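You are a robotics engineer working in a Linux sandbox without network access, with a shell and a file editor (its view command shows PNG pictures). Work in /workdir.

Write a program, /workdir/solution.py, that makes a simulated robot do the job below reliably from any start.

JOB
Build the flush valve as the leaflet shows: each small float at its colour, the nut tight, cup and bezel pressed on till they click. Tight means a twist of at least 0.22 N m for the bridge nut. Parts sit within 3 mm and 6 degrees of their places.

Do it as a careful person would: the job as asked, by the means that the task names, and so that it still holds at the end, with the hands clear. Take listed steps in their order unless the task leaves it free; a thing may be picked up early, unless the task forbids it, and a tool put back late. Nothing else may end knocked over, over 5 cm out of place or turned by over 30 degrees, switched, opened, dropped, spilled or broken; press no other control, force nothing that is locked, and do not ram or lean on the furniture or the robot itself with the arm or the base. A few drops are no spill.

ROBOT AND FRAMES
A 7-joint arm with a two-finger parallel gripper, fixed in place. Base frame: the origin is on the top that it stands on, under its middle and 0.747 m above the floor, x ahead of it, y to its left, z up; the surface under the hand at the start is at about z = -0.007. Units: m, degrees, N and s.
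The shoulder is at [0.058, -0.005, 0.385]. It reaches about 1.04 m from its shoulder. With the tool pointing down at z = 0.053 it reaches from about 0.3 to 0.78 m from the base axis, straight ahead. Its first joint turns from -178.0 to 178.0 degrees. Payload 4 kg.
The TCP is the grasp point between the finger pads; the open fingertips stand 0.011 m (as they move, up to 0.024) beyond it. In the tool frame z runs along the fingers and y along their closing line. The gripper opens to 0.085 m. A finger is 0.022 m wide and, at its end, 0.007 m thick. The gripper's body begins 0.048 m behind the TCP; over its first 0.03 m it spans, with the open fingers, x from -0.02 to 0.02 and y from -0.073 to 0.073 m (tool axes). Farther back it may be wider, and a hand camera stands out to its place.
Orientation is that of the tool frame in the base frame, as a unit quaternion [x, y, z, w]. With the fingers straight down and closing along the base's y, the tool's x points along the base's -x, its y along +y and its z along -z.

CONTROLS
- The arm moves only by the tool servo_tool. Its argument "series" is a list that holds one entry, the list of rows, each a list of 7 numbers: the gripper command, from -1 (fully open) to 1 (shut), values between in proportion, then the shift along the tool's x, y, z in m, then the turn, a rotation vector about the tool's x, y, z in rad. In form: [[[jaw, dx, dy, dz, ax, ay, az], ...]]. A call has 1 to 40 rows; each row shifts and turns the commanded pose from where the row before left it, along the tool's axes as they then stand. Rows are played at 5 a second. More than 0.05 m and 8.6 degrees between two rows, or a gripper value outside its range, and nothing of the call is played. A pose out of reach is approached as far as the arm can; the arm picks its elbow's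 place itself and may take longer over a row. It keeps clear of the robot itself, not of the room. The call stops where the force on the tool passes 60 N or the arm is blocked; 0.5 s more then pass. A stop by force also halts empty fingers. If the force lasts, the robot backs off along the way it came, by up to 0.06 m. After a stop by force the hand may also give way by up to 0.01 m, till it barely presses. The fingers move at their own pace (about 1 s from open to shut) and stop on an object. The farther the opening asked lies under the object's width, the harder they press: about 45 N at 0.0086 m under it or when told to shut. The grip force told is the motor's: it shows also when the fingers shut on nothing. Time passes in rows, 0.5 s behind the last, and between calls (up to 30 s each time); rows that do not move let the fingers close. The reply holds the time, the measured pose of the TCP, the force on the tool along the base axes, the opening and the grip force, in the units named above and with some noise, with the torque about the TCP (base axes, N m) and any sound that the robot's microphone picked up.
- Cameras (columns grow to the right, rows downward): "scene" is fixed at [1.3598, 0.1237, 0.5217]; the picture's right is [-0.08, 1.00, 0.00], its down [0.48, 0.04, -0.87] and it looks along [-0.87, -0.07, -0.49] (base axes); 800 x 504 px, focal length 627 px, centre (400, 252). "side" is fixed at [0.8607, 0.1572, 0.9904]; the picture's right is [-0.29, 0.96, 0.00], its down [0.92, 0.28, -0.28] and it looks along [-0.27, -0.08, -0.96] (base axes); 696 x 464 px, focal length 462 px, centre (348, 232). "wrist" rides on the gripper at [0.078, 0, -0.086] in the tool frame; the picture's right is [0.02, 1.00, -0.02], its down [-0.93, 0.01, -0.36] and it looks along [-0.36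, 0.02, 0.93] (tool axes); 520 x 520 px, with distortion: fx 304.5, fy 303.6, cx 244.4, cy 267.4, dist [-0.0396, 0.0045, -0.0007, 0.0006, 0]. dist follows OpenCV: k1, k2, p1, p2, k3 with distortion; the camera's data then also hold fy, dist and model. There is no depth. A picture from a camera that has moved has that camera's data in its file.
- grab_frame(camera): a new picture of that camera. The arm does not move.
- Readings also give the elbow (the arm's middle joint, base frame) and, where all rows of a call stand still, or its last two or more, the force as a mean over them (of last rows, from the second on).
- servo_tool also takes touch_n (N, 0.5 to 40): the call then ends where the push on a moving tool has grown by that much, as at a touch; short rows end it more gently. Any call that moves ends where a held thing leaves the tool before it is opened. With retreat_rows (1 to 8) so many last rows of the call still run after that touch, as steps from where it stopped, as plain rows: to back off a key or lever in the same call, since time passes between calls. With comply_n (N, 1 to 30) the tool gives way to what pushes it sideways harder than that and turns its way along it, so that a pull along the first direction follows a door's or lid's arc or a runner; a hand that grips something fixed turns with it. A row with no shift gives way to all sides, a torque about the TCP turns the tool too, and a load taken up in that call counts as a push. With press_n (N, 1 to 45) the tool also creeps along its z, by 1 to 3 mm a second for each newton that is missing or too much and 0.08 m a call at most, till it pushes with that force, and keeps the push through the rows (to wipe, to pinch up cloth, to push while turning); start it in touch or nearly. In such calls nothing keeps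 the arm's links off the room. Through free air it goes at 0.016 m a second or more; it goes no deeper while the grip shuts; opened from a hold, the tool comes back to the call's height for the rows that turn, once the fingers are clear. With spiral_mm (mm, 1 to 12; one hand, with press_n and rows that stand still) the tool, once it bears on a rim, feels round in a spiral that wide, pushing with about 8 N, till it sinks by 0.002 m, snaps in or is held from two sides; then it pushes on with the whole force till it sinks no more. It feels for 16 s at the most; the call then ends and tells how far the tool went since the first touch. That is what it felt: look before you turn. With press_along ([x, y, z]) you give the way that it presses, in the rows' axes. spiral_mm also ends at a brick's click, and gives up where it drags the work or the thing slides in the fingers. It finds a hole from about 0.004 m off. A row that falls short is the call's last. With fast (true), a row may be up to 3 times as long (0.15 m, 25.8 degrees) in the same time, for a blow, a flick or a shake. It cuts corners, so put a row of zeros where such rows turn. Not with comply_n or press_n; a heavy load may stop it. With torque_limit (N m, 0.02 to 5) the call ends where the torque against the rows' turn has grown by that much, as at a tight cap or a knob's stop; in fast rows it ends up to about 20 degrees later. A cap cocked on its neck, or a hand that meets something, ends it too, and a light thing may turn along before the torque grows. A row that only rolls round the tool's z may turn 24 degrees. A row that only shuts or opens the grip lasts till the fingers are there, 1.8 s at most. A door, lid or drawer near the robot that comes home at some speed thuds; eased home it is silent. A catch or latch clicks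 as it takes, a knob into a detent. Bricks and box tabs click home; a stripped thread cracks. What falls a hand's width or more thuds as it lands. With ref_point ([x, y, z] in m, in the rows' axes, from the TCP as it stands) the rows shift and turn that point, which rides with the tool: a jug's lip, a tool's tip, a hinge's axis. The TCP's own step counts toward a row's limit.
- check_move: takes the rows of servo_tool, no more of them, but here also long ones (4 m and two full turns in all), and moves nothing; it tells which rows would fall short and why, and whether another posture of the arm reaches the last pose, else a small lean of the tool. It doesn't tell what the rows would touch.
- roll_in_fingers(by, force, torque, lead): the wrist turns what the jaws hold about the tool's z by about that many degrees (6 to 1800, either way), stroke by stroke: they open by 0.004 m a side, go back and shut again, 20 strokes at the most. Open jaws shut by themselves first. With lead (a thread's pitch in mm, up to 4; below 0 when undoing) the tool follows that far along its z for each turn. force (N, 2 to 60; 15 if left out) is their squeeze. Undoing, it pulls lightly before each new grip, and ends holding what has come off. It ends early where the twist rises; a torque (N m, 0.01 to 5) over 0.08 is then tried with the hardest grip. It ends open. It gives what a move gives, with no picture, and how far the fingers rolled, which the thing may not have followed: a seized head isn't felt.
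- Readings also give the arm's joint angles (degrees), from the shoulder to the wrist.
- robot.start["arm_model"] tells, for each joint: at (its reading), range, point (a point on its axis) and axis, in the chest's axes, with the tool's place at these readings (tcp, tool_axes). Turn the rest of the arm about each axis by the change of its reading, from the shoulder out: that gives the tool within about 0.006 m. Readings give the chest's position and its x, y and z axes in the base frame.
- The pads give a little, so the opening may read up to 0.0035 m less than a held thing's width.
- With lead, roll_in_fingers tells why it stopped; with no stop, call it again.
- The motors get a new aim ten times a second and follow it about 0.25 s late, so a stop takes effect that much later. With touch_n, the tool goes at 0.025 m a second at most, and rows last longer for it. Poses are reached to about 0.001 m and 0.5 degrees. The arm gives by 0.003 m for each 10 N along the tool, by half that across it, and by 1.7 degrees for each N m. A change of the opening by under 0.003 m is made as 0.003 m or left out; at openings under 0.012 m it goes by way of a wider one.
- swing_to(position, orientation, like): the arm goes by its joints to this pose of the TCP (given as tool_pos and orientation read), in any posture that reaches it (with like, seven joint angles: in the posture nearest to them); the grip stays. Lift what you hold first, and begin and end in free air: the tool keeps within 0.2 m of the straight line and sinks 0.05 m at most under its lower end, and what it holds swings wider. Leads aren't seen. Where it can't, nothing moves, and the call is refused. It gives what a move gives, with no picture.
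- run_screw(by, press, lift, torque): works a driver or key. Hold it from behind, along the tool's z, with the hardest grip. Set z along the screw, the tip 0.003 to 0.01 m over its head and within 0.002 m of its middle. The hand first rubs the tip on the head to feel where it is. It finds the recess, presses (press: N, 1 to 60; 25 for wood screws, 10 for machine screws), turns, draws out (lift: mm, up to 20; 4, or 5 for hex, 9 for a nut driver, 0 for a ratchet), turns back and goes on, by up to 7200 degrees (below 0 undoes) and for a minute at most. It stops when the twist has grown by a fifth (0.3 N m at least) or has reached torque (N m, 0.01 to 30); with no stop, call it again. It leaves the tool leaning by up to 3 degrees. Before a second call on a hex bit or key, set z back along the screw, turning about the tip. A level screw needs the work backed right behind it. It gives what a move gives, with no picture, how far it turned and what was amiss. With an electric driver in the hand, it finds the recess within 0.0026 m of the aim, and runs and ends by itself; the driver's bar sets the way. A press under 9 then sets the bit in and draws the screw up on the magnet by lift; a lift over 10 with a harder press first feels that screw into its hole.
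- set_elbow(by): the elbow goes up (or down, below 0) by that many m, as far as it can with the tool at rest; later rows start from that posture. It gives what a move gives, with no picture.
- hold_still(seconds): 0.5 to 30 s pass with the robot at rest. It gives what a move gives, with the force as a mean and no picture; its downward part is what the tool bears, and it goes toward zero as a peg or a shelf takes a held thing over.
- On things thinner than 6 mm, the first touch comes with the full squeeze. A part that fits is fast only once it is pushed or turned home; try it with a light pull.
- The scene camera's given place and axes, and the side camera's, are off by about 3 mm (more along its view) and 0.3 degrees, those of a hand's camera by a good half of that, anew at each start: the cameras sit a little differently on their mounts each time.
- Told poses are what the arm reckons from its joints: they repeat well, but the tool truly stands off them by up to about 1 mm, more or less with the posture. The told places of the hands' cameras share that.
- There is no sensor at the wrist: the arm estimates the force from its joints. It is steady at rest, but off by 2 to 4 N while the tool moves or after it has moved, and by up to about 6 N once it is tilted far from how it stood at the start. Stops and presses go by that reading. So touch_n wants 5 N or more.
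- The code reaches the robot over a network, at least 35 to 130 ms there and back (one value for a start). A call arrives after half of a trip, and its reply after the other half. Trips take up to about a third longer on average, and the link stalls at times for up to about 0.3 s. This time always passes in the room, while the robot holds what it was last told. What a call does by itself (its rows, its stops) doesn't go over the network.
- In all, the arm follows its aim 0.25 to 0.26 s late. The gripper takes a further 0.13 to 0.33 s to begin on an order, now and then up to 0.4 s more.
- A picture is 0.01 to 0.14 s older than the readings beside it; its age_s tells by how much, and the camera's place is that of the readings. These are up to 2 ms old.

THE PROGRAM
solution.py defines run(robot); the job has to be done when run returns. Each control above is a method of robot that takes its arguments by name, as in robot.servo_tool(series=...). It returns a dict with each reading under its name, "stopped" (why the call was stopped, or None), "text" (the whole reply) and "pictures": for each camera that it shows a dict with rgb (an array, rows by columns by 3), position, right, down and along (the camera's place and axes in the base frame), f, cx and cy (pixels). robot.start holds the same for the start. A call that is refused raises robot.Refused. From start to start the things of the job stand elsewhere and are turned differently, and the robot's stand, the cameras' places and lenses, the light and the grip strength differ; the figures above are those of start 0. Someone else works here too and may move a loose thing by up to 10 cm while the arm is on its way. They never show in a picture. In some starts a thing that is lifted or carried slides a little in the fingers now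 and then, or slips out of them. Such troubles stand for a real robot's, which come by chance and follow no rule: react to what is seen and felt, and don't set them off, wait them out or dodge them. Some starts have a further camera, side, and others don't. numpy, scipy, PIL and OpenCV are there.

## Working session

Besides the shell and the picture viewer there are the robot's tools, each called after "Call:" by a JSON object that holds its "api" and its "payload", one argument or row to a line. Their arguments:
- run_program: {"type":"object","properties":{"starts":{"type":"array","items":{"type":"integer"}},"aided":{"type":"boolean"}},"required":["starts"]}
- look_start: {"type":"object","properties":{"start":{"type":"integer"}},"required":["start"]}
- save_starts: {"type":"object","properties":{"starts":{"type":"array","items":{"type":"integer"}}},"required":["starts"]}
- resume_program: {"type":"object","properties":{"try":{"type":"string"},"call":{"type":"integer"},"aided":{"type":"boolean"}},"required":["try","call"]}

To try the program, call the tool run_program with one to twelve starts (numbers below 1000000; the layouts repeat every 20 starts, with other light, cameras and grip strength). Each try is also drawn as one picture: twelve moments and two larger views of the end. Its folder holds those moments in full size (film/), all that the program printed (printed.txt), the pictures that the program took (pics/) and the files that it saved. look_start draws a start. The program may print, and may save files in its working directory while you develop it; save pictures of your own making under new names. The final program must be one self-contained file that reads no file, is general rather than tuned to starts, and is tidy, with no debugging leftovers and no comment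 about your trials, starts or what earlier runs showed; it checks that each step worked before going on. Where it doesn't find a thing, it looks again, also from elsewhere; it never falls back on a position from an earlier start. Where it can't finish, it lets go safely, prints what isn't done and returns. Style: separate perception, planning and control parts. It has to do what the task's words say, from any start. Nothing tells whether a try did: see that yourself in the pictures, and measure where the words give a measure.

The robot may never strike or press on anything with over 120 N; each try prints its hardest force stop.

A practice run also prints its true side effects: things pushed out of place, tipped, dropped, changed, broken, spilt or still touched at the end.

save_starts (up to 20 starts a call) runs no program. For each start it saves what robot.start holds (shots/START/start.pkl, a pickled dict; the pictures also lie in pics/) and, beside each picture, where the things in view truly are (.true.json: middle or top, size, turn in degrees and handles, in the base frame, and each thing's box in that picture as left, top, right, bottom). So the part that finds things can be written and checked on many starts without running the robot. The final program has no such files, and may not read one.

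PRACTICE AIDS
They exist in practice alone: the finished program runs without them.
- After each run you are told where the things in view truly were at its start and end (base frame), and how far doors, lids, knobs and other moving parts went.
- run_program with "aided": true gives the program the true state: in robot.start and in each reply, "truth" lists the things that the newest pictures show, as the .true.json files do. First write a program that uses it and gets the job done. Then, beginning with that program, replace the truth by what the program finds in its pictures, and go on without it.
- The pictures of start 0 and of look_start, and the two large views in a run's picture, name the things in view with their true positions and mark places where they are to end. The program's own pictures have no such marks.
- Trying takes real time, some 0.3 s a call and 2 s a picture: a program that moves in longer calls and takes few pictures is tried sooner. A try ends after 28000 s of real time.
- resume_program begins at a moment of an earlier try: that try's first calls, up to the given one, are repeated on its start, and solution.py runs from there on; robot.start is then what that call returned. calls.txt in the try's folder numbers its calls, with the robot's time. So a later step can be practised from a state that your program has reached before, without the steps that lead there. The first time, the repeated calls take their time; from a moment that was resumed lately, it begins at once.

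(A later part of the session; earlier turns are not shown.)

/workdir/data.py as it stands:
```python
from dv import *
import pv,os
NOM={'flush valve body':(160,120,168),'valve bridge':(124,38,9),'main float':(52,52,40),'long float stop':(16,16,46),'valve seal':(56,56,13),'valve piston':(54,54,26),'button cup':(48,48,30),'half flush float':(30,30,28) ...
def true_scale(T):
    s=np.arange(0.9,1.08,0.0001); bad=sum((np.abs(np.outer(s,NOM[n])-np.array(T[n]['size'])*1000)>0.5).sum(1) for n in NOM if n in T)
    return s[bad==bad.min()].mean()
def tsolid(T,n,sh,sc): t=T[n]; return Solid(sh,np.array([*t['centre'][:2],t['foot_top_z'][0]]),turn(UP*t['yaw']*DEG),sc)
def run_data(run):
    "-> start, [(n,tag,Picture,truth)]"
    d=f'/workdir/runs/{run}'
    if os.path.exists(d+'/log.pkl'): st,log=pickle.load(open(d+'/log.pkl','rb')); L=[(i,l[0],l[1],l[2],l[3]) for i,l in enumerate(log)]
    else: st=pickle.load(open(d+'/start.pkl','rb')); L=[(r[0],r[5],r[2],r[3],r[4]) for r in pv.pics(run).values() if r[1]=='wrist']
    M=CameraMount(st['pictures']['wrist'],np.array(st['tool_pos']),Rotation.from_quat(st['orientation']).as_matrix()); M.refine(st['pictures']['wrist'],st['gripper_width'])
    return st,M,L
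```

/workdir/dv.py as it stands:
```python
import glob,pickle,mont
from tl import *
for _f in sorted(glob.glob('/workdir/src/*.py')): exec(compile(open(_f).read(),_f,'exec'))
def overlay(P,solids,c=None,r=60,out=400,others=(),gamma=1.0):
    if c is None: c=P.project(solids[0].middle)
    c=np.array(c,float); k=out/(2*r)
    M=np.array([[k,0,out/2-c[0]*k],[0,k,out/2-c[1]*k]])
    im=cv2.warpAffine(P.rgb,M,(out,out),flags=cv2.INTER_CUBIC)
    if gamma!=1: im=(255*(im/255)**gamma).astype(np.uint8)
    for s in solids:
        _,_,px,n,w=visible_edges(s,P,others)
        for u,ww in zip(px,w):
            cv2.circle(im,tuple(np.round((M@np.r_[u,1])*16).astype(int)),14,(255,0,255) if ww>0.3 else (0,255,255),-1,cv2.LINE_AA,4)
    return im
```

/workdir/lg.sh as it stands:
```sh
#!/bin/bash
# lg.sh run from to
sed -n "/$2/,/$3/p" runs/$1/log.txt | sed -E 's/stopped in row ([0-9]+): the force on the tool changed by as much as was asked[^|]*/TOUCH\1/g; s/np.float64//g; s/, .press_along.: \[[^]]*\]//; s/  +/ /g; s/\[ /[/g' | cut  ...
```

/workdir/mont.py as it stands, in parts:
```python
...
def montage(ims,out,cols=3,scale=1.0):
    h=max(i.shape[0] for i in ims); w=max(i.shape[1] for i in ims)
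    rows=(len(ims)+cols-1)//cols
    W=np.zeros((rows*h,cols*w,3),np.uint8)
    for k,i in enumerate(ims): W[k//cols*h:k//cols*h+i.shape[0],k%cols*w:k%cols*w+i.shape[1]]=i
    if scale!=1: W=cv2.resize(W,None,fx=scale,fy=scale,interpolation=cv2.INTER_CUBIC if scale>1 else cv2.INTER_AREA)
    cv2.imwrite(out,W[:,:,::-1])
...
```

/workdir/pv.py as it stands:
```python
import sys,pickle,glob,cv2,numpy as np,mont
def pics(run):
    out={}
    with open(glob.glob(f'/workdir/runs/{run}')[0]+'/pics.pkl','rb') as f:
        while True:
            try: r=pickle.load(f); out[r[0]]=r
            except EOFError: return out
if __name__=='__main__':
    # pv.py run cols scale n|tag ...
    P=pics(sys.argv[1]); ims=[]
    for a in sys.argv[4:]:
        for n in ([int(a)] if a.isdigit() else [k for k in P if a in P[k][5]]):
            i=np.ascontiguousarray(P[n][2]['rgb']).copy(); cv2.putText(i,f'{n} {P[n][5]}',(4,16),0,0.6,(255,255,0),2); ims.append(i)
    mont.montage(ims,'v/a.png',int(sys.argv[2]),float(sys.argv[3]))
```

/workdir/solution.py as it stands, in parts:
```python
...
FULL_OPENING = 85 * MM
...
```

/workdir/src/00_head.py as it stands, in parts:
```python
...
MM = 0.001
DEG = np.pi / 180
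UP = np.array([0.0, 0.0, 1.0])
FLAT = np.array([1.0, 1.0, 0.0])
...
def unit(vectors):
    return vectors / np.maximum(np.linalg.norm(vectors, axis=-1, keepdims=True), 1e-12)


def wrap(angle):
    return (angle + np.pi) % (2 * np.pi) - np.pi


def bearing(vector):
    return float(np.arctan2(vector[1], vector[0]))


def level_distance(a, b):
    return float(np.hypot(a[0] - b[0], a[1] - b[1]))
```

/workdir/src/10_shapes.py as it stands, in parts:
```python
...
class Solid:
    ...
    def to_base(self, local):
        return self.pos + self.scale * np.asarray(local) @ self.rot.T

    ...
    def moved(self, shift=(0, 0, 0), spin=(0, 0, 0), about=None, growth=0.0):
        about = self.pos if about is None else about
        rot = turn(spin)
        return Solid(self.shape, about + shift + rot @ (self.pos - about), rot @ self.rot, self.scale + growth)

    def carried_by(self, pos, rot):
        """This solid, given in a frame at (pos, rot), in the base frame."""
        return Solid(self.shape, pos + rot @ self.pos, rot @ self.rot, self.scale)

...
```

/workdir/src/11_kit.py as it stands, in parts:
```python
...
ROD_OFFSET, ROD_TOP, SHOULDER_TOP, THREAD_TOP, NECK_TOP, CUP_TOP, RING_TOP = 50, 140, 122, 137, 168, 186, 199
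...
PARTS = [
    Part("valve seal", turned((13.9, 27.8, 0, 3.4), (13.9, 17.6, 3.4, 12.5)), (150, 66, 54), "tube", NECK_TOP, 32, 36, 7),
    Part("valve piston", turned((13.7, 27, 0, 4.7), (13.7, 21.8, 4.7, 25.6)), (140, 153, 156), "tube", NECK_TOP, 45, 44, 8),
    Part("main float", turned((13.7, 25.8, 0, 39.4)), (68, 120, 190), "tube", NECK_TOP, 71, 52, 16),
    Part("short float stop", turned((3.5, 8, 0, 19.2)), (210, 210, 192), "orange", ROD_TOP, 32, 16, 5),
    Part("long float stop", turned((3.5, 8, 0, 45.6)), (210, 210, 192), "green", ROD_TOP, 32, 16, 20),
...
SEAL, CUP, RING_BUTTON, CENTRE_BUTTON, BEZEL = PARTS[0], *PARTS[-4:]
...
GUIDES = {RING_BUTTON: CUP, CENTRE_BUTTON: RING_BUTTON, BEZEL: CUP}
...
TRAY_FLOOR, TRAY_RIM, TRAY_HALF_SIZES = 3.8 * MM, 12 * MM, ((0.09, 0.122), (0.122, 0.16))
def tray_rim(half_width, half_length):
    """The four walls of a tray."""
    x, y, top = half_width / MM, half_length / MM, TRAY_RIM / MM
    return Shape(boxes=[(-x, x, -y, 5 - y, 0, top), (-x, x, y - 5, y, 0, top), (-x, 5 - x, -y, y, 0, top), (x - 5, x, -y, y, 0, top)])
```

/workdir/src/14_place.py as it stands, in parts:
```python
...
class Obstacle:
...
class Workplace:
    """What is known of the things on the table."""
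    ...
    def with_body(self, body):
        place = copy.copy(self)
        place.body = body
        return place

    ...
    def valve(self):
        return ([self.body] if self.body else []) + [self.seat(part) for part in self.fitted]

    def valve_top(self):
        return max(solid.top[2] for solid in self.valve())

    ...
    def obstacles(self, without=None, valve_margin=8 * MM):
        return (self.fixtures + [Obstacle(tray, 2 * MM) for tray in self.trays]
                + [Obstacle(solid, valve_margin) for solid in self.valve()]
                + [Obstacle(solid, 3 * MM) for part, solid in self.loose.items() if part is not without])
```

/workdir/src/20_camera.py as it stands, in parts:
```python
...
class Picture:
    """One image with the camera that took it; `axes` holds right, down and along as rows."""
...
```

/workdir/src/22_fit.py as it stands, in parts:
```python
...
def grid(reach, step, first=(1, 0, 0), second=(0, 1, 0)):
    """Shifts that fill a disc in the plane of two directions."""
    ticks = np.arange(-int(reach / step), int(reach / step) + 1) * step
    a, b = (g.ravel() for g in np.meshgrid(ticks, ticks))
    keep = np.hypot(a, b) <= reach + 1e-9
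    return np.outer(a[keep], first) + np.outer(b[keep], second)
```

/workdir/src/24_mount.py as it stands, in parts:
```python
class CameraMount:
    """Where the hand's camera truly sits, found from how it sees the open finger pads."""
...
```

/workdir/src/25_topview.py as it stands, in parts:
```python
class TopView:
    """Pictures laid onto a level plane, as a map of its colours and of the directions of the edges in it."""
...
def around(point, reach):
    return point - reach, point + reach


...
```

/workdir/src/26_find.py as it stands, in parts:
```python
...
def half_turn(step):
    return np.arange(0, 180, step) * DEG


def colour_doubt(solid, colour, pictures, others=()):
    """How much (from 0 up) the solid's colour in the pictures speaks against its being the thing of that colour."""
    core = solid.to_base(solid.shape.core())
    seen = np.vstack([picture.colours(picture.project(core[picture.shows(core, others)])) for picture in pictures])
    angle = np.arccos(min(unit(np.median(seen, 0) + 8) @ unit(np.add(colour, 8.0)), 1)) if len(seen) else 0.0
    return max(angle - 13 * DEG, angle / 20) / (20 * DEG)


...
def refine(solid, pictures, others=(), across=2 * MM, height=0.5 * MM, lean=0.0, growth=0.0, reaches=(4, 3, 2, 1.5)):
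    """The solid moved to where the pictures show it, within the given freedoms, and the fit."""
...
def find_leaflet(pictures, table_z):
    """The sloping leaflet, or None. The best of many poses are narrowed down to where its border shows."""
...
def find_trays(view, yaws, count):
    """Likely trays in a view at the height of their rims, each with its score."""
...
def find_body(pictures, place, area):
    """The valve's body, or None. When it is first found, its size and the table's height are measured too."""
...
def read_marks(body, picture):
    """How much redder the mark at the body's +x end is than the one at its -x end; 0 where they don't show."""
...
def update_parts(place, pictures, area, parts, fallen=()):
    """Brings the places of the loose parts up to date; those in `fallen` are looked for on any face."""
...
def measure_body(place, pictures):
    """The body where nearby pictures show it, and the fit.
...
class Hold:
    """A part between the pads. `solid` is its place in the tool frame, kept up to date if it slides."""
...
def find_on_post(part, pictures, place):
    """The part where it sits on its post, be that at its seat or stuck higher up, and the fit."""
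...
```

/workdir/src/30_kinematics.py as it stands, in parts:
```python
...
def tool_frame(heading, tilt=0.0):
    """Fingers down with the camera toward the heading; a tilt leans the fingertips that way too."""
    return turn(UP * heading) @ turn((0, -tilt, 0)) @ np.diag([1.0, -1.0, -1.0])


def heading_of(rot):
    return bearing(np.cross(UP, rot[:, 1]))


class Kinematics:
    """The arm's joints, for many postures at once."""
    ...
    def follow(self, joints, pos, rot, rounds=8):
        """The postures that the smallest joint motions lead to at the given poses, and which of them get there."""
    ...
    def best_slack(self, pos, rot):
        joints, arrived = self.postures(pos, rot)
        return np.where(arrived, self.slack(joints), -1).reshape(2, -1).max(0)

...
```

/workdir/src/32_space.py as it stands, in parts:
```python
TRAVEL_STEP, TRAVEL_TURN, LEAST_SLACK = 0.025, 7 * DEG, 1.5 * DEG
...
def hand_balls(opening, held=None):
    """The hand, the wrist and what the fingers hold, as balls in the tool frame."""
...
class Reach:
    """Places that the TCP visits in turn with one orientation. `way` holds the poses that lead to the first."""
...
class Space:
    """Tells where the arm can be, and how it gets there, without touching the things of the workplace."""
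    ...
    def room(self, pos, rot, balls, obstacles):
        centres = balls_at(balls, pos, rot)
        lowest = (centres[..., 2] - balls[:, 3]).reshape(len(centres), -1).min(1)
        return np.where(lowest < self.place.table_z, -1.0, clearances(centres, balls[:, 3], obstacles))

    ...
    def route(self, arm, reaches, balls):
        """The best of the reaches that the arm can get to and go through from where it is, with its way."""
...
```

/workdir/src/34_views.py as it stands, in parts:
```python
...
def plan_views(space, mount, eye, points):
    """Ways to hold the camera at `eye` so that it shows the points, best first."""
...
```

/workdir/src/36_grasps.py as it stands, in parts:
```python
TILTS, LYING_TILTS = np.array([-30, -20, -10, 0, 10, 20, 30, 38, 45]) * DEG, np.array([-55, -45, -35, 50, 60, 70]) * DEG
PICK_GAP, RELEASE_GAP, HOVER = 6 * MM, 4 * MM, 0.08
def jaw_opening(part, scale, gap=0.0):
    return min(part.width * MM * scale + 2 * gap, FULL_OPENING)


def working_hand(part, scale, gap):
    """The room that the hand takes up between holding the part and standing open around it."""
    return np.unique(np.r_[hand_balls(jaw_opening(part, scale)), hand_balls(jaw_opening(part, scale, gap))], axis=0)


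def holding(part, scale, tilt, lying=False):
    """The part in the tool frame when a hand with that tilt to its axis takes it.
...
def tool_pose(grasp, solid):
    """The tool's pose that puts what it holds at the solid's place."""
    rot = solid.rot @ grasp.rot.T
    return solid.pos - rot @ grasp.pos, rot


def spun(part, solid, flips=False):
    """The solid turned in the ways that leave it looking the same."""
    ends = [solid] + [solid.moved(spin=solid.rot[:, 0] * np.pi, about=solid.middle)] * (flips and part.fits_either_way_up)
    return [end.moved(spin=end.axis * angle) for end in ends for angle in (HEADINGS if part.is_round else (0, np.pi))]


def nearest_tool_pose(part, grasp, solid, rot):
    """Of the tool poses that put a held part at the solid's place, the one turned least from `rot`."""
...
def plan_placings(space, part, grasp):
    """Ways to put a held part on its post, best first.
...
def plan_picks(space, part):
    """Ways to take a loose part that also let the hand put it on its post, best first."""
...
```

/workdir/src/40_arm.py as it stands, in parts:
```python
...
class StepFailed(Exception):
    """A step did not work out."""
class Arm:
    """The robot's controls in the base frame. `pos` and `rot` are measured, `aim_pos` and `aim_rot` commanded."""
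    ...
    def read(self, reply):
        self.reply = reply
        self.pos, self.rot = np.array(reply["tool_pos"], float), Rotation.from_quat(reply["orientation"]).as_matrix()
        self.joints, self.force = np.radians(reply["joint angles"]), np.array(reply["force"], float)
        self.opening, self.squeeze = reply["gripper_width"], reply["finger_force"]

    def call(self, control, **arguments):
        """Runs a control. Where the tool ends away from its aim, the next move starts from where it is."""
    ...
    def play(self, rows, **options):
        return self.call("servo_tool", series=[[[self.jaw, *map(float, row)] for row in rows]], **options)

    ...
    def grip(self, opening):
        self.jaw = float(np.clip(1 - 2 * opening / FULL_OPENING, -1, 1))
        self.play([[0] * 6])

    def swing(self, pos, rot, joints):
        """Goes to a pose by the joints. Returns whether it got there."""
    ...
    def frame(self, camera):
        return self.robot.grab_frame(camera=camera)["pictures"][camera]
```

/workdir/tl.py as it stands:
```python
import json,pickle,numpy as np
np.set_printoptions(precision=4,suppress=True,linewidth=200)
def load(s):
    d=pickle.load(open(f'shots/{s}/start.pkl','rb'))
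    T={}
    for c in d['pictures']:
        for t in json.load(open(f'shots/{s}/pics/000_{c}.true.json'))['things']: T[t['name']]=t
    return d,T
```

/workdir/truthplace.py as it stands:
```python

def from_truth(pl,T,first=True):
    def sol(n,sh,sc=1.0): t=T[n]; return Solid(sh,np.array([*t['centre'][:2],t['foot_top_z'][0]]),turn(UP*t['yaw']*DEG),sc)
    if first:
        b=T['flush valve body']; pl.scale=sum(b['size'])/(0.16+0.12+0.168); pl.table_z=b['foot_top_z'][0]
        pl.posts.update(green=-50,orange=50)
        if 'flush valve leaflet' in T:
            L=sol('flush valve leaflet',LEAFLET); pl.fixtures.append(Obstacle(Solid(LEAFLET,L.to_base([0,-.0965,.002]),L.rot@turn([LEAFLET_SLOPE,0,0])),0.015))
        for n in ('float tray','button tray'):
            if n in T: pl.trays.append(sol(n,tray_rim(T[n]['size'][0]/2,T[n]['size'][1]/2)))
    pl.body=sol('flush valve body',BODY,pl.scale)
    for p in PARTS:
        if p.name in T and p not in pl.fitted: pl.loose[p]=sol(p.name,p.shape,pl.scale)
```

```bash
mkdir -p /workdir/new && cd /workdir && cat > new/42_pilot.py <<'E'


class PartLost(StepFailed):
    """The part is no longer between the fingers."""


class Pilot:
    """Takes the hand, with its camera and whatever it holds, safely about the workplace."""

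    CLEAR_HEIGHT = 0.4

    def __init__(self, robot):
        self.arm, self.place, self.hold = Arm(robot), Workplace(), None
        self.space = Space(Kinematics(robot.start), self.place)
        self.mount = CameraMount(robot.start["pictures"]["wrist"], self.arm.pos, self.arm.rot)
        self.mount.refine(robot.start["pictures"]["wrist"], self.arm.opening)

    def held(self):
        return self.hold.solid.carried_by(self.arm.pos, self.arm.rot)

    def lose(self):
        self.place.last_seen[self.hold.part], self.hold = self.held().middle, None
        self.arm.call("hold_still", seconds=2)
        raise PartLost("it slipped out of the fingers")

    def look(self):
        """A picture from the hand's camera. A held part is checked in it."""
        data = self.arm.frame("wrist")
        if self.arm.opening > FULL_OPENING - 0.6 * MM and self.place.body is None:
            self.mount.refine(data, self.arm.opening)
        picture = self.mount.picture(data, self.arm.opening)
        if self.hold:
            if not self.hold.follow(picture):
                self.lose()
            picture.held = self.hold.solid.carried_by(picture.hand.pos, picture.hand.rot)
        return picture

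    def check_grip(self):
        if self.hold and ("left the tool" in (self.arm.reply["stopped"] or "")
                          or self.arm.opening < jaw_opening(self.hold.part, self.place.scale) - 6 * MM):
            self.lose()

    def feel(self, pos, step, force=7):
        """Moves until something is touched. Returns whether the way was free."""
        free = self.arm.move(pos, step=step, touch_n=force)
        self.check_grip()
        return free

    def move(self, pos, rot=None, step=TRAVEL_STEP):
        self.expect_free(self.arm.move(pos, rot, step))

    def expect_free(self, free):
        self.check_grip()
        if not free:
            raise StepFailed(f"the arm was stopped ({self.arm.reply['stopped']})")

    def rise_to(self, z, step=TRAVEL_STEP):
        if z > self.arm.aim_pos[2]:
            self.move(self.arm.aim_pos * FLAT + UP * z, step=step)

    def settle(self, pos, rot):
        """Brings the tool exactly over a place; the joints stick a little, so that takes a few nudges."""
        self.move(pos + MM * UP, rot, 0.01)
        misses = []
        for nudge in range(8):
            misses.append(self.arm.pos - self.arm.aim_pos)
            if level_distance(self.arm.pos, pos) < 0.25 * MM:
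                return
            self.move(pos - FLAT * np.sum(misses, 0) / (len(misses) + 1) + UP * (nudge % 2) * 0.8 * MM, rot)

    def travel(self, reaches):
        """Goes to the start of the best of the reaches that the arm can get to, and returns that one."""
        if not reaches:
            raise StepFailed("there is no room for the hand")
        balls = hand_balls(self.arm.opening, self.hold and self.hold.solid)
        reach = self.space.route(self.arm, reaches, balls)
        if reach is None:
            self.change_posture(reaches, balls)
            reach = self.space.route(self.arm, reaches, balls)
        if reach is None:
            raise StepFailed("the arm has no way there")
        self.expect_free(self.arm.follow(*reach.way))
        return reach

    def change_posture(self, reaches, balls):
        """High over the table, swings the arm into a posture from which one of the reaches can be had."""
        self.go_clear()
        for pos, rot, joints in self.space.postures_over(reaches, self.CLEAR_HEIGHT, balls):
            if self.arm.swing(pos, rot, joints):
                break
        self.check_grip()

    def go_clear(self):
        """Takes the hand high over the table."""
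        spot = Space.EASY_RADIUS * unit(self.arm.pos * FLAT) + UP * self.CLEAR_HEIGHT
        headings = heading_of(self.arm.rot) + np.array([0, 30, -30, 60, -60]) * DEG
        reaches = [Reach(spot[None], tool_frame(heading, 10 * DEG)) for heading in headings]
        reach = self.space.route(self.arm, reaches, hand_balls(self.arm.opening, self.hold and self.hold.solid))
        if reach is None:
            self.rise_to(self.CLEAR_HEIGHT)
        else:
            self.expect_free(self.arm.follow(*reach.way))

    def view(self, eye, points):
        """A picture of the points from `eye` or, where the camera can't be there, from higher up and nearer in."""
        easy = Space.EASY_RADIUS * unit(eye * FLAT) + UP * max(eye[2], 0.5)
        for share in (0.0, 0.2, 0.5, 1.0):
            reaches = plan_views(self.space, self.mount, eye + share * (easy - eye), np.atleast_2d(points))
            if len(reaches) > 2:
                break
        self.travel(reaches)
        if self.hold is None and self.arm.jaw > -1:
            self.arm.grip(FULL_OPENING)
        return self.look()
E
cat > new/44_scout.py <<'E'


class Scout:
    """Looks for the things of the job and keeps the workplace up to date."""

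    def __init__(self, pilot):
        self.pilot, self.place = pilot, pilot.place

    def unfitted(self):
        held = self.pilot.hold and self.pilot.hold.part
        return [part for part in PARTS if part not in self.place.fitted and part is not held]

    def survey(self):
        """Finds the body, the leaflet, the trays and the parts."""
        pilot, place = self.pilot, self.place
        pilot.rise_to(pilot.CLEAR_HEIGHT)
        side = 1 if pilot.arm.pos[1] > 0 else -1
        pictures = [self.overview(side * angle) for angle in (36 * DEG, 0, -36 * DEG)]
        body = find_body(pictures, place, REACH_AREA)
        for angle in (-side * 70 * DEG, side * 70 * DEG):
            if body is None or abs(angle - bearing(body.pos)) < 58 * DEG:
                pictures.append(self.overview(angle))
        for chosen in (pictures, *([picture] for picture in reversed(pictures))):
            body = body or find_body(chosen, place, REACH_AREA)
        if body is None:
            raise StepFailed("the valve body is nowhere to be seen")
        place.measure_by(body)
        leaflet = find_leaflet(pictures + [Picture(pilot.arm.frame("scene"))], place.table_z)
        if leaflet is not None:
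            place.fixtures.append(Obstacle(leaflet, 0.02))
        self.study_body()
        for tray, score in find_trays(TopView(pictures, REACH_AREA, place.table_z + TRAY_RIM, 6 * MM), half_turn(4), 5):
            taken = any(level_distance(tray.pos, other.pos) < 0.2 for other in place.trays)
            if score > 0.45 and not taken and len(place.loose) < len(PARTS):
                self.study_tray(tray)

    def overview(self, angle):
        outward = np.array([np.cos(angle), np.sin(angle), 0])
        return self.pilot.view(0.48 * outward + 0.57 * UP, 0.58 * outward)

    def study_body(self):
        """Measures the body from both of its long sides and reads its colour marks."""
        place = self.place
        outline = np.array([(x, y, z) for x in (-0.08, 0.08) for y, z in ((-0.06, 0), (0.06, 0), (0, 0.17))])
        for along, aside, height in ((0, 0.12, 0.33), (0, 0.13, 0.32), (0.04, 0.15, 0.3), (-0.04, 0.16, 0.3)):
            pictures, before = [], place.body
            for side in (1, -1):
                pictures.append(self.pilot.view(place.body.to_base((along, side * aside, height)), place.body.to_base(outline)))
                self.follow_body(pictures[-1])
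            if level_distance(before.pos, place.body.pos) > 8 * MM:
                continue
            body, fit = refine(place.body, pictures, across=3 * MM, height=3 * MM, growth=0.02, reaches=WIDE_REACHES)
            redder = max((read_marks(body, picture) for picture in pictures), key=abs)
            if fit.support > 0.55 and abs(redder) > 0.1:
                place.measure_by(body)
                place.posts.update(orange=np.sign(redder) * ROD_OFFSET, green=-np.sign(redder) * ROD_OFFSET)
                return
        raise StepFailed("the colour marks on the valve body can't be made out")

    def follow_body(self, picture):
        """Returns whether the picture shows the body where it was; if not, finds where it is now."""
        place, before = self.place, self.place.body
        body, fit = measure_body(place, [picture])
        if fit.support < FOUND:
            body = find_body([picture], place, around(before.pos, 0.25))
        for offset in ((0, 0, 0.42), (-0.1, 0.1, 0.45), (-0.1, -0.1, 0.55)):
            body = body or find_body([self.pilot.view(before.pos + offset, before.pos)], place, around(before.pos, 0.35))
        if body is None:
            raise StepFailed("the valve body is no longer to be seen")
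        stayed = level_distance(body.pos, before.pos) < 4 * MM and abs(wrap(body.yaw - before.yaw)) < 4 * DEG
        if not stayed:
            place.body = replace(body, pos=body.pos * FLAT + before.pos * UP)
        return stayed and np.linalg.norm(picture.hand.pos - self.pilot.arm.pos) < 5 * MM

    def view_twice(self, spot, apart):
        """Two pictures of the table round a spot."""
        patch = spot * FLAT + grid(0.15, 0.1)
        return [self.pilot.view(spot * FLAT + side * apart / 2 + 0.29 * UP, patch) for side in (1, -1)]

    def study_tray(self, guess):
        place, area = self.place, around(guess.pos, 0.23)
        pictures = self.view_twice(guess.pos, 0.12 * guess.rot[:, 1])
        yaws = guess.yaw + np.arange(-4, 4.5) * DEG
        (tray, score), = find_trays(TopView(pictures, area, place.table_z + TRAY_RIM, 2 * MM), yaws, 1)
        if score > 0.55:
            place.trays.append(tray)
        update_parts(place, pictures, area, PARTS)

    def look_round(self, spot, reach):
        """A picture from where the hand is, in which the parts round a spot are checked."""
        picture = self.pilot.look()
        update_parts(self.place, [picture], around(spot, reach), self.unfitted())
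        return picture

    def search(self, part):
        """Looks for a missing part: where it was, on the trays, and then ever farther round the table."""
        place = self.place
        start = place.last_seen.get(part, place.body.pos)
        table = [spot for spot in place.body.pos + grid(0.5, 0.25) if 0.25 < np.hypot(*spot[:2]) < 0.95]
        spots = sorted([start] + [tray.pos for tray in place.trays] + table, key=lambda spot: level_distance(spot, start))
        for spot in spots:
            pictures = self.view_twice(spot, 0.1 * unit(np.cross(UP, spot)))
            update_parts(place, pictures, around(spot, 0.22), self.unfitted(), fallen=[part])
            if part in place.loose:
                return
        raise StepFailed("it is nowhere to be seen")
E
cat > new/46_fitter.py <<'E'


class Fitter:
    """Takes the parts and fits them to the valve."""

    ATTEMPTS = 10
    NUT_TORQUE = 0.3
    # Where a part is tried next (mm off its aim) each time that it meets an edge instead of going on.
    PROBES = [(0, 0, 0)] * 3 + [(radius * np.cos(angle), radius * np.sin(angle), 0)
                                for radius in (0.6, 1.2) for angle in np.array([0, 180, 60, 240, 120, 300]) * DEG]

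    def __init__(self, pilot, scout):
        self.pilot, self.scout, self.arm, self.place, self.space = pilot, scout, pilot.arm, pilot.place, pilot.space
        self.taken_from, self.failed_grasps = None, []

    def fit(self, part):
        """Fits one part. After a mishap it goes on from whatever state that left the part in."""
        self.failed_grasps = []
        for attempt in range(1, self.ATTEMPTS + 1):
            try:
                if part not in self.place.fitted:
                    if self.pilot.hold is None:
                        self.pick(part)
                    self.put(part)
                if part.fastening == "pressed":
                    self.press(part)
                return
            except StepFailed as failure:
                if attempt == self.ATTEMPTS:
                    raise
                print(f"{part.name}: {failure}; trying again")

    def pick(self, part):
        pilot, place, arm = self.pilot, self.place, self.arm
        if part not in place.loose:
            self.scout.search(part)
        reach = pilot.travel(plan_picks(self.space, part, self.failed_grasps))
        arm.grip(jaw_opening(part, place.scale, PICK_GAP))
        solid, pictures = place.loose[part], []
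        low = reach.path[-1] + UP * (solid.highest + 0.03 - reach.path[-1][2])
        for spot, distance in ((None, 0.14), (low, 0.09)):
            if spot is not None:
                pilot.move(spot)
            pictures.append(self.scout.look_round(solid.middle, distance))
            if part not in place.loose or level_distance(place.loose[part].middle, solid.middle) > 5 * MM:
                raise StepFailed("it is no longer where it was")
            if not pick_is_clear(self.space, part, reach):
                raise StepFailed("something is in the way of the fingers")
        solid, _ = refine(place.loose[part], pictures, place.valve())
        pos, rot = nearest_tool_pose(part, reach.grasp, solid, reach.rot)
        pilot.move(pos * FLAT + low * UP, rot)
        self.failed_grasps.append(rot)
        if not pilot.feel(pos, 4 * MM, 9):
            pilot.rise_to(low[2])
            raise StepFailed("the fingers met something")
        self.close_on(part, solid)
        self.failed_grasps.pop()
        if not place.is_on_valve(solid):
            self.taken_from = solid
        pilot.rise_to(max(pos[2] + HOVER, place.valve_top() + 0.05 if place.is_on_valve(solid) else 0), 0.015)

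    def close_on(self, part, solid):
        pilot, arm, width = self.pilot, self.arm, jaw_opening(part, self.place.scale)
        arm.grip(width - (2 if part is SEAL else 7) * MM)
        picture = pilot.look()
        closing = picture.hand.rot[:, 1]
        solid, fit = refine(solid.moved(closing * ((picture.hand.pos - solid.middle) @ closing)), [picture], across=MM, height=0.0)
        if not -5.5 * MM < arm.opening - width < 3 * MM or fit.support - colour_doubt(solid, part.colour, [picture]) < 0.2:
            arm.grip(jaw_opening(part, self.place.scale, PICK_GAP))
            pilot.rise_to(arm.pos[2] + HOVER)
            raise StepFailed("the fingers did not close on it")
        pilot.hold = Hold(part, solid, picture)
        del self.place.loose[part]

    def put(self, part):
        pilot, place, arm = self.pilot, self.place, self.arm
        placings = plan_placings(self.space, part, pilot.hold.solid)
        if not placings:
            self.set_down()
            raise StepFailed("it sat badly in the fingers")
        reach, pictures = pilot.travel(placings), []
        for spot in reach.path[:2]:
            pilot.move(spot)
            pictures.append(pilot.look())
            if not self.scout.follow_body(pictures[-1]):
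                raise StepFailed("the valve is no longer where it was")
        try:
            if not self.insert(part, pictures, reach.grasp.carried_by(reach.path[-1], reach.rot).pos[2]):
                pilot.rise_to(reach.path[0][2])
                self.set_down()
                raise StepFailed("it would not go on")
        except PartLost:
            if part.fastening == "screwed":
                pilot.rise_to(reach.path[0][2])
                raise
        pilot.hold = None
        arm.grip(jaw_opening(part, place.scale, RELEASE_GAP))
        if part.fastening == "screwed":
            self.tighten()
        pilot.rise_to(reach.path[1][2], 0.015)
        self.check_seated(part, reach)

    def aim(self, part, pictures):
        """The tool's pose that would have the held part at its seat, by the pictures of its post."""
        place = self.place
        body, _ = measure_body(place, pictures)
        place.body = replace(body, pos=body.pos * FLAT + place.body.pos * UP)
        seat = place.with_body(body).seat(part)
        if part in GUIDES:
            others = [place.seat(other) for other in place.fitted if other is not GUIDES[part]]
            guide, fit = refine(place.with_body(body).seat(GUIDES[part]), pictures, others, across=MM)
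            if fit.support > STILL_THERE:
                seat = seat.moved((guide.pos - seat.pos) * FLAT)
        return seat

    def insert(self, part, pictures, lowest):
        """Lowers the held part along its post until its underside is at `lowest`. Returns whether it went on."""
        pilot, place, arm = self.pilot, self.place, self.arm
        edge = entry = place.seat(part, part.entry).pos[2]
        bears = lowest < place.seat(part).pos[2] + 0.5 * MM
        if part.fastening == "screwed":
            lowest = place.seat(part, THREAD_TOP).pos[2]

        def tool_at(seat, z, offset=0):
            return nearest_tool_pose(part, pilot.hold.solid, seat.moved(offset + UP * (z - seat.pos[2])), arm.aim_rot)

        pos, rot = tool_at(self.aim(part, pictures), edge + 5 * MM)
        pilot.move(pos * FLAT + arm.aim_pos * UP, rot)
        pilot.move(pos, step=0.01)
        for count, probe in enumerate(self.PROBES):
            seat = self.aim(part, pictures + [pilot.look()])
            pilot.settle(*tool_at(seat, edge + 1.5 * MM, np.array(probe) * MM))
            foot = arm.aim_pos - UP * pilot.hold.solid.carried_by(arm.aim_pos, arm.aim_rot).pos[2]
            if pilot.feel(foot + UP * (edge - 3 * MM), 0.8 * MM, 6):
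                pilot.feel(foot + UP * (lowest - 3 * MM * bears), 3 * MM)
            edge = pilot.held().pos[2]
            slides_home = part.fastening == "loose" and edge < entry - 12 * MM and (part is SEAL or count > 3)
            if edge < lowest + 3 * MM or slides_home:
                return True
            pilot.rise_to(arm.pos[2] + 3 * MM)
        return False

    def check_seated(self, part, reach):
        """Looks at the part on its post from two places, and from two more if need be."""
        pilot, place = self.pilot, self.place
        self.arm.grip(FULL_OPENING)
        pictures, seat = [], place.seat(part)
        for spot in reach.path[1::-1]:
            pilot.move(spot)
            pictures.append(pilot.look())
        self.scout.follow_body(pictures[-1])
        solid, fit = find_on_post(part, pictures, place)
        if fit.support < STILL_THERE or not is_seated(solid, seat):
            seat = place.seat(part)
            pictures = [pilot.view(seat.top * FLAT + UP * (place.valve_top() + 0.15) + side * 0.09 * seat.rot[:, 1], seat.top)
                        for side in (1, -1)]
            solid, fit = find_on_post(part, pictures, place)
        if fit.support - colour_doubt(solid, part.colour, pictures) < 0.3:
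            place.last_seen[part] = seat.middle
            raise StepFailed("it is not on its post")
        if not is_seated(solid, seat):
            place.loose[part] = solid
            raise StepFailed("it is stuck above its seat")
        place.fitted.append(part)

    def tighten(self):
        for _ in range(6):
            reply = self.arm.call("roll_in_fingers", by=720, force=20, torque=self.NUT_TORQUE, lead=1.5)
            if "torque asked for" in (reply["stopped"] or ""):
                return
        raise StepFailed("it does not get tight")

    def press(self, part):
        """Presses on the part's rim with both fingertips, harder and harder, until it clicks."""
        pilot, arm = self.pilot, self.arm
        opening, reaches = plan_presses(self.space, part)
        arm.grip(opening)
        reach = pilot.travel(reaches)
        pilot.feel(reach.path[-1] - 4 * MM * UP, 2 * MM)
        for force in (15, 25, 35, 45):
            if arm.play([[0] * 6] * 10, press_n=force).get("heard") == "snap":
                break
        else:
            pilot.rise_to(reach.path[0][2])
            raise StepFailed("it did not click")
        pilot.rise_to(reach.path[0][2])

    def set_down(self):
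        """Stands the held part on a free spot near where it was taken from."""
        pilot, part = self.pilot, self.pilot.hold.part
        reach = pilot.travel(plan_set_downs(self.space, part, pilot.hold.solid, self.taken_from))
        pilot.move(reach.path[-2])
        pilot.feel(reach.path[-1] - 3 * MM * UP, 2 * MM)
        self.place.loose[part], pilot.hold = pilot.held(), None
        self.arm.grip(jaw_opening(part, self.place.scale, PICK_GAP))
        pilot.rise_to(reach.path[0][2], 0.015)


def run(robot):
    pilot = Pilot(robot)
    scout = Scout(pilot)
    fitter = Fitter(pilot, scout)
    to_do = list(PARTS)
    try:
        scout.survey()
        while to_do:
            fitter.fit(to_do[0])
            to_do.pop(0)
        print("The flush valve is built.")
    except (StepFailed, robot.Refused) as failure:
        print(f"Stopped: {failure}. Not done: {', '.join(part.name for part in to_do)}.")
    with suppress(StepFailed, robot.Refused):
        if pilot.hold:
            fitter.set_down()
    with suppress(StepFailed, robot.Refused):
        pilot.go_clear()
E
sleep 100; cat v/p1a.txt v/p1b.txt
```

```text
 0  38/ 0/ 5  30/30/ 4  30/ 0/ 2  38/ 0/ 5  20/ 0/ 4  NOROUTE0  10/ 0/ 3  10/-0/ 8   0/ 0/ 5  30/ 0/ 1  30/ 3/ 3  30/10/ 3  30/ 0/ 5 68s
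 1  30/38/ 6  30/24/ 3  30/ 0/ 2  30/ 0/ 7  30/-0/ 4  30/ 0/ 3  30/-0/ 2   NONE      0/-0/ 6  30/ 0/ 1  30/ 3/ 3  30/10/ 3  30/ 0/ 4 56s
 2  38/ 7/ 5  45/ 0/ 4  30/14/ 3   NONE     20/ 0/ 4  10/24/ 4  10/ 0/ 2 -20/ 0/ 9   0/ 0/ 5  30/ 0/ 1  30/ 3/ 4  30/11/ 2  30/ 0/ 4 60s
 3  38/ 4/ 4  30/32/ 2  30/ 0/ 2  10/49/ 7  30/ 0/ 3  20/45/ 4  30/ 0/ 1 -10/-0/ 2   0/ 0/ 5  30/ 0/ 1  30/ 3/ 3  30/10/ 3  30/ 0/ 4 64s
 4  30/40/ 5  30/31/ 3  30/ 0/ 4  30/ 1/ 4  30/ 0/ 4  30/-0/ 2  30/ 0/ 2  10/ 0/ 9   0/ 0/ 5  30/ 0/ 1  30/ 3/ 3  30/10/ 3  30/ 0/ 4 51s
 5  38/ 0/ 5  30/24/ 3  30/ 0/ 2  10/39/ 6  20/-0/ 4  20/37/ 4  20/ 0/ 2 -10/ 0/ 8   0/ 0/ 7  30/ 0/ 1  30/ 3/ 3  30/ 9/ 3  30/ 0/ 4 56s
 6  38/ 4/ 4  30/32/ 3  30/-0/ 3  30/ 1/ 5  30/ 0/ 3  30/-0/ 2  30/ 0/ 2   NONE      0/ 0/ 5  30/ 0/ 1  30/ 3/ 3  30/10/ 3  30/ 0/ 4 66s
 7  30/38/ 6  30/25/ 4  30/ 0/ 3  20/ 0/ 6  20/ 0/ 6  20/ 0/ 3   0/ 0/ 4   NONE      0/ 0/ 7  30/ 0/ 1  30/ 3/ 3  30/10/ 3  30/ 0/ 4 78s
 8  38/ 4/ 4  45/ 0/ 4  30/30/ 3  30/ 1/ 4  30/ 0/ 5  30/ 0/ 3  10/ 0/ 3 -10/-0/ 5   0/ 0/ 5  30/ 0/ 1  30/ 3/ 3  30/10/ 3  30/ 0/ 4 61s
 9  30/41/ 5  30/31/ 3  30/ 0/ 3  20/ 8/ 6  30/-0/ 4  30/ 0/ 1  30/ 0/ 2   0/ 0/ 4   0/ 0/ 6  30/ 0/ 1  30/ 3/ 3  30/10/ 3  30/ 0/ 5 60s
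10  38/ 7/ 5  30/32/ 3  30/-0/ 4  20/12/ 5  10/33/ 5  30/ 0/ 4 -10/ 0/ 4   NONE      0/ 0/ 5  30/ 0/ 1  30/ 3/ 3  30/11/ 3  30/ 0/ 4 55s
11  38/ 0/ 4  30/25/ 3  30/ 0/ 2  30/ 0/ 4  30/ 0/ 4  30/ 0/ 1  30/21/ 3 -10/ 0/ 5   0/ 0/ 5  30/ 0/ 1  30/ 3/ 3  30/10/ 3  30/ 0/ 4 63s
12  38/ 0/ 5  30/25/ 3  30/ 0/ 4  20/ 8/ 7  30/ 0/ 4  20/37/ 4  30/ 0/ 1   0/-0/ 4   0/ 0/ 7  30/ 0/ 1  30/ 3/ 3  30/10/ 3  30/ 0/ 4 59s
13  30/48/ 6  30/32/ 3  30/ 0/ 2  30/ 1/ 4  30/-0/ 3  30/ 0/ 2  30/ 0/ 2 -20/ 0/ 7   0/ 0/ 5  30/ 0/ 1  30/ 3/ 3  30/11/ 3  30/ 0/ 4 60s
14  38/ 0/ 5  30/30/ 4  30/ 0/ 2  30/ 0/ 5  30/ 0/ 5  20/ 0/ 4  10/ 0/ 3 -20/ 0/ 8   0/ 0/ 6  30/ 0/ 1  30/ 3/ 4  30/10/ 3  30/ 0/ 4 56s
15  38/ 7/ 5  45/ 0/ 3  30/ 0/ 2   0/39/ 8  30/-0/ 4   0/16/ 4  30/ 0/ 1  20/ 0/ 3   0/ 0/ 5  30/ 0/ 1  30/ 3/ 3  30/11/ 3  30/ 0/ 4 51s
16  38/11/ 5  30/33/ 3  30/ 0/ 2  30/ 1/ 6  10/34/ 5  10/13/ 8   0/ 0/ 7   0/ 0/ 4   0/ 0/ 6  30/ 0/ 1  30/ 3/ 3  30/11/ 2  30/ 0/ 4 73s
17  30/39/ 6  30/30/ 3  30/ 0/ 2  30/-0/ 5  30/ 0/ 4  30/ 0/ 2  30/ 0/ 2 -20/-0/ 9   0/ 0/ 5  30/ 0/ 1  30/ 3/ 4  30/10/ 3  30/ 0/ 4 57s
18  30/32/ 6  30/24/ 3  30/ 0/ 2  30/-0/ 4  30/-0/ 4  30/ 0/ 2  30/18/ 2 -20/ 0/ 8   0/ 0/ 6  30/ 0/ 1  30/ 3/ 3  30/ 9/ 3  30/ 0/ 5 57s
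19  38/ 0/ 5  30/40/ 4  30/27/ 3  30/ 0/ 8  20/67/ 5 -20/ 0/ 6  30/36/ 5  10/ 0/ 4   0/ 0/ 6  30/ 0/ 1  38/ 3/ 4  30/10/ 3  30/ 0/ 4 71s
```

```bash
cd /workdir && cat > p2.py <<'E'
from dv import *
exec(open('truthplace.py').read())
def setup(s,k):
    d,T=load(s); T={**load(s+100)[1],**T}; pl=Workplace(); from_truth(pl,T); K=Kinematics(d); S=Space(K,pl)
    for p in PARTS[:k]: del pl.loose[p]; pl.fitted.append(p)
    return d,pl,K,S
if __name__=='__main__':
  print(np.degrees(setup(0,0)[2].limits))
  for s in range(20):
    d,pl,K,S=setup(s,7); b=pl.loose[PARTS[7]]; pts=b.to_base(np.array([(0,19,5),(0,-19,5)])*MM)
    print(s,'gap',[int(min(o.solid.distance(p[None])[0] for o in pl.obstacles(PARTS[7]))/MM) for p in pts],'r %.2f'%np.hypot(*b.pos[:2]),'yaw rel',int(wrap(2*(b.yaw-bearing(b.pos)))/2/DEG),len(pl.trays),end=' | ')
    # tightest neighbours for each part
    o=[]
    for k,p in enumerate(PARTS):
        _,pl,_,_=setup(s,k) if k==0 else (0,pl,0,0); so=pl.loose.pop(p)
        if p.is_round:
            g=min([ob.solid.distance((so.pos+5*MM*UP)[None])[0]-so.radius for ob in pl.obstacles()])
            if g<0.012: o.append((p.name[:9],int(g/MM)))
    print(o)
  for s,k in ((1,7),(6,7),(7,7),(10,7),(2,3),(0,5)):
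    d,pl,K,S=setup(s,k); p=PARTS[k]; print(s,p.name,pl.loose[p].pos)
    for tilt in TILTS:
        g=holding(p,pl.scale,tilt); n=len(plan_placings(S,p,g)); o=[]
        for so in spun(p,pl.loose[p]):
            pos,rot=tool_pose(g,so); balls=working_hand(p,pl.scale,PICK_GAP); obs=pl.obstacles(p)
            rs=[S.room(pos[None],rot[None],balls,[ob])[0] for ob in obs]; o.append((int(min(rs)/MM),int(np.argmin(rs)),int(K.best_slack(pos[None],rot[None])[0]/DEG)))
        print('   ',int(tilt/DEG),n,sorted(o,key=lambda a:-min(a[0],a[2]))[:4])
E
python3 p2.py
```

```text
[[-175.  175.]
 [-126.  126.]
 [-175.  175.]
 [   2.  145.]
 [-175.  175.]
 [-117.  117.]
 [-175.  175.]]
0 gap [51, 22] r 0.30 yaw rel -58 1 | [('valve pis', 0), ('button be', 0)]
1 gap [42, 7] r 0.29 yaw rel -61 2 | [('short flo', 7), ('ring butt', 10)]
2 gap [39, 15] r 0.37 yaw rel -89 2 | [('short flo', 0), ('ring butt', 2)]
3 gap [65, 35] r 0.39 yaw rel -49 1 | [('main floa', 9)]
4 gap [30, 16] r 0.31 yaw rel -78 1 | []
5 gap [18, 53] r 0.31 yaw rel -52 2 | [('bridge nu', 3)]
6 gap [10, 48] r 0.36 yaw rel 85 2 | [('short flo', 7)]
7 gap [45, 9] r 0.71 yaw rel 9 2 | [('bridge nu', 7)]
8 gap [42, 25] r 0.33 yaw rel -61 2 | [('valve pis', 3), ('main floa', 0)]
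9 gap [27, 65] r 0.35 yaw rel 57 1 | [('bridge nu', 7)]
10 gap [60, 22] r 0.68 yaw rel 32 1 | []
11 gap [60, 24] r 0.35 yaw rel -56 1 | [('bridge nu', 8), ('centre bu', 11)]
12 gap [64, 28] r 0.35 yaw rel -81 1 | [('bridge nu', 3), ('button be', 9)]
13 gap [41, 19] r 0.31 yaw rel -71 1 | [('ring butt', 0)]
14 gap [56, 20] r 0.30 yaw rel -71 2 | [('ring butt', 10), ('button be', 7)]
15 gap [95, 71] r 0.81 yaw rel 0 1 | [('button cu', 9)]
16 gap [41, 80] r 0.70 yaw rel 38 1 | [('full flus', 2), ('half flus', 4)]
17 gap [38, 15] r 0.35 yaw rel -52 1 | [('button cu', 2)]
18 gap [39, 16] r 0.33 yaw rel -70 1 | [('button be', 8)]
19 gap [81, 101] r 0.73 yaw rel 14 1 | [('short flo', 8), ('full flus', 8)]
1 valve bridge [0.292 0.029 0.003]
    -29 4 [(-4, 3, 19), (-4, 3, -1)]
    -20 4 [(-5, 3, 11), (-5, 3, -4)]
    -10 4 [(-5, 3, 4), (-5, 3, -4)]
    0 4 [(-5, 3, 0), (-5, 3, 0)]
    10 4 [(-5, 3, -4), (-5, 3, 4)]
    20 4 [(-5, 3, -4), (-5, 3, 11)]
    29 4 [(-4, 3, -1), (-4, 3, 10)]
    38 4 [(-4, 3, 1), (-4, 3, 7)]
    45 4 [(-5, 3, 6), (-5, 3, 6)]
6 valve bridge [ 0.36  -0.05  -0.006]
    -29 4 [(-4, 3, 21), (-4, 3, 19)]
    -20 4 [(-4, 3, 16), (-4, 3, 15)]
    -10 4 [(-4, 3, 13), (-5, 3, 12)]
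    0 4 [(-5, 3, 11), (-5, 3, 12)]
    10 4 [(-4, 3, 13), (-5, 3, 12)]
    20 4 [(-4, 3, 15), (-4, 3, 16)]
    29 4 [(-4, 3, 19), (-4, 3, 17)]
    38 4 [(-4, 3, 17), (-4, 3, 14)]
    45 4 [(-4, 3, 15), (-4, 3, 13)]
7 valve bridge [ 0.368  0.611 -0.003]
    -29 4 [(-4, 3, 18), (-4, 3, -57)]
    -20 4 [(-5, 3, 0), (-5, 3, -57)]
    -10 4 [(-5, 3, -1), (-5, 3, -57)]
    0 4 [(-5, 3, -2), (-5, 3, 13)]
    10 2 [(-5, 3, 23), (-5, 3, -57)]
    20 2 [(-5, 3, 30), (-5, 3, -57)]
    29 2 [(-4, 3, 34), (-4, 3, -57)]
    38 0 [(-4, 3, 39), (-4, 3, -57)]
    45 0 [(-5, 3, 42), (-5, 3, -57)]
10 valve bridge [0.291 0.619 0.003]
    -29 2 [(-2, 11, 30), (-2, 11, -57)]
    -20 2 [(-2, 11, 15), (-2, 11, -57)]
    -10 2 [(-2, 11, 6), (-2, 11, 8)]
    0 2 [(-2, 11, 18), (-2, 11, 5)]
    10 2 [(-2, 11, 25), (-2, 11, 4)]
    20 2 [(-2, 11, 31), (-2, 11, -57)]
    29 2 [(-2, 11, 22), (-2, 11, -57)]
    38 2 [(-2, 11, 34), (-2, 11, -57)]
    45 0 [(-2, 11, 38), (-2, 11, -57)]
2 short float stop [ 0.656 -0.032  0.002]
    -29 36 [(0, 2, 3), (-1, 2, 23), (-2, 2, 11), (-2, 2, 12)]
    -20 42 [(0, 2, 11), (0, 2, 8), (-1, 2, 14), (-1, 2, 7)]
    -10 42 [(-1, 2, 20), (-1, 2, 19), (-2, 2, 24), (-2, 2, 22)]
    0 42 [(-4, 2, 2), (-4, 2, -2), (-4, 2, 0), (-4, 2, 5)]
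    10 42 [(-1, 2, 1), (-1, 2, 5), (-2, 2, -2), (-2, 2, 13)]
    20 38 [(0, 2, 0), (0, 2, 4), (-1, 2, 8), (-1, 2, -2)]
    29 26 [(0, 2, 3), (-1, 2, 28), (-2, 2, 39), (-2, 2, 10)]
    38 20 [(0, 2, 35), (-1, 2, 33), (-3, 2, -3), (-3, 2, 11)]
    45 13 [(0, 2, 30), (-3, 2, 5), (-3, 2, 11), (-3, 2, 13)]
0 full flush float [ 0.736 -0.255 -0.004]
    -29 32 [(32, 14, 21), (20, 12, 23), (19, 1, 24), (20, 12, 19)]
    -20 36 [(20, 1, 19), (21, 12, 18), (25, 12, 16), (33, 1, 14)]
    -10 40 [(25, 12, 13), (38, 1, 12), (30, 12, 11), (40, 12, 9)]
    0 42 [(29, 12, 2), (41, 12, 2), (36, 14, 2), (50, 0, 2)]
    10 38 [(29, 12, 16), (32, 12, 16), (35, 14, 16), (24, 12, 15)]
    20 36 [(29, 12, 25), (27, 14, 25), (34, 14, 24), (22, 12, 23)]
    29 33 [(32, 14, 30), (27, 9, 27), (23, 14, 31), (29, 9, 23)]
    38 28 [(27, 9, 34), (21, 9, 23), (18, 12, 26), (17, 14, 35)]
    45 17 [(21, 9, 36), (16, 12, 34), (14, 14, 38), (11, 12, 17)]
```

```bash
cd /workdir && ./lg.sh 009_start1 "pick valve bridge" "sight valve bridge" 200; python3 - <<'E'
from data import *
ims=[]
for run,tags in (('009_start1',['hover valve bridge','low valve bridge','shut valve bridge']),('009_start0',['low valve piston','shut valve piston','shut button bezel'])):
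    st,M,L=run_data(run)
    for tag in tags:
        l=[l for l in L if l[1]==tag]
        if not l: continue
        n,tag,pd,op,T=l[-1]; P=M.picture(pd,op); t=T['button tray']; print(t)
        tr=tsolid(T,'button tray',tray_rim(t['size'][0]/2,t['size'][1]/2),1)
        ims.append(overlay(P,[tr],c=(260,260),r=200,out=620,gamma=0.7))
mont.montage(ims,'v/a.png',3,1)
E
```

```text
pick valve bridge tilt -20
 #218 picture wrist hover valve bridge
 #219 servo p [293.1 26.1 44.4] err [-1.3 0.65 -0.67] F [0.2 -1.2 1.7] M [0.16 0.1 0.05] w 47.3/0 
 #220 picture wrist low valve bridge
fit [-0.22 0.47 -0.26 5.43] [0.05 0.06 0.11 1.27] sup 1.00
 #221 servo p [293.9 27.1 44.6] err [-0.29 1.16 -0.47] F [0.4 -1.7 1.3] M [0.3 0.11 0.02] w 47.3/0 
 #222 servo {'touch_n': 10} p [293.5 27.2 33.2] err [-0.69 1.26 2.26] F [0.9 -1. 10.4] M [-0.09 0.28 0.17] w 47.6/1 
 #223 servo p [294.3 26.2 31.1] err [0.11 0.26 0.16] F [-1. -0.7 1.6] M [0.15 -0.17 0.01] w 35.1/31 
width 35.1 nominal 35.4
 #224 picture wrist shut valve bridge
shut fit [0.33 0.09 0.01 -1.22] [0.08 0.08 0.08 1.94] sup 0.98
held [6.36 -0.02 28.17] planned [5.62 0. 27.96]
 in hand [0.19 0. -0.14] [-0.23 -0.01] sd [0.17 0.06 0.16] [0.13 0.42] sup 1.00
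 in hand [0.01 -0. 0. ] [-0.07 0. ] sd [0.09 0.06 0.08] [0.07 0.1 ] sup 1.00
 #225 servo p [293.9 27.3 110.5] err [-0.29 1.36 -0.44] F [-0.6 -0.3 -0.4] M [0.09 -0.11 -0.08] w 35.1/30 
route 0.6s 4
 #226 servo p [552.9 -68. 202.9] err [-0.95 1.26 0.55] F [-0.5 -1. 1.2] M [0.13 -0.06 -0.08] w 35.1/30 
joints [4. 48. 41. 88. -49. 73. -35.]
 #227 picture wrist sight valve bridge
{'name': 'button tray', 'centre': [0.383, 0.109, 0.005], 'size': [0.222, 0.299, 0.013], 'yaw': 121.0, 'tilt': 0, 'foot_top_z': [-0.001, 0.011]}
{'name': 'button tray', 'centre': [0.383, 0.109, 0.005], 'size': [0.222, 0.299, 0.013], 'yaw': 121.0, 'tilt': 0, 'foot_top_z': [-0.001, 0.011]}
{'name': 'button tray', 'centre': [0.383, 0.109, 0.005], 'size': [0.222, 0.299, 0.013], 'yaw': 121.0, 'tilt': 0, 'foot_top_z': [-0.001, 0.011]}
{'name': 'button tray', 'centre': [0.349, 0.183, -0.002], 'size': [0.208, 0.299, 0.012], 'yaw': 144.0, 'tilt': 0, 'foot_top_z': [-0.007, 0.004]}
{'name': 'button tray', 'centre': [0.349, 0.183, -0.002], 'size': [0.208, 0.299, 0.012], 'yaw': 144.0, 'tilt': 0, 'foot_top_z': [-0.007, 0.004]}
```

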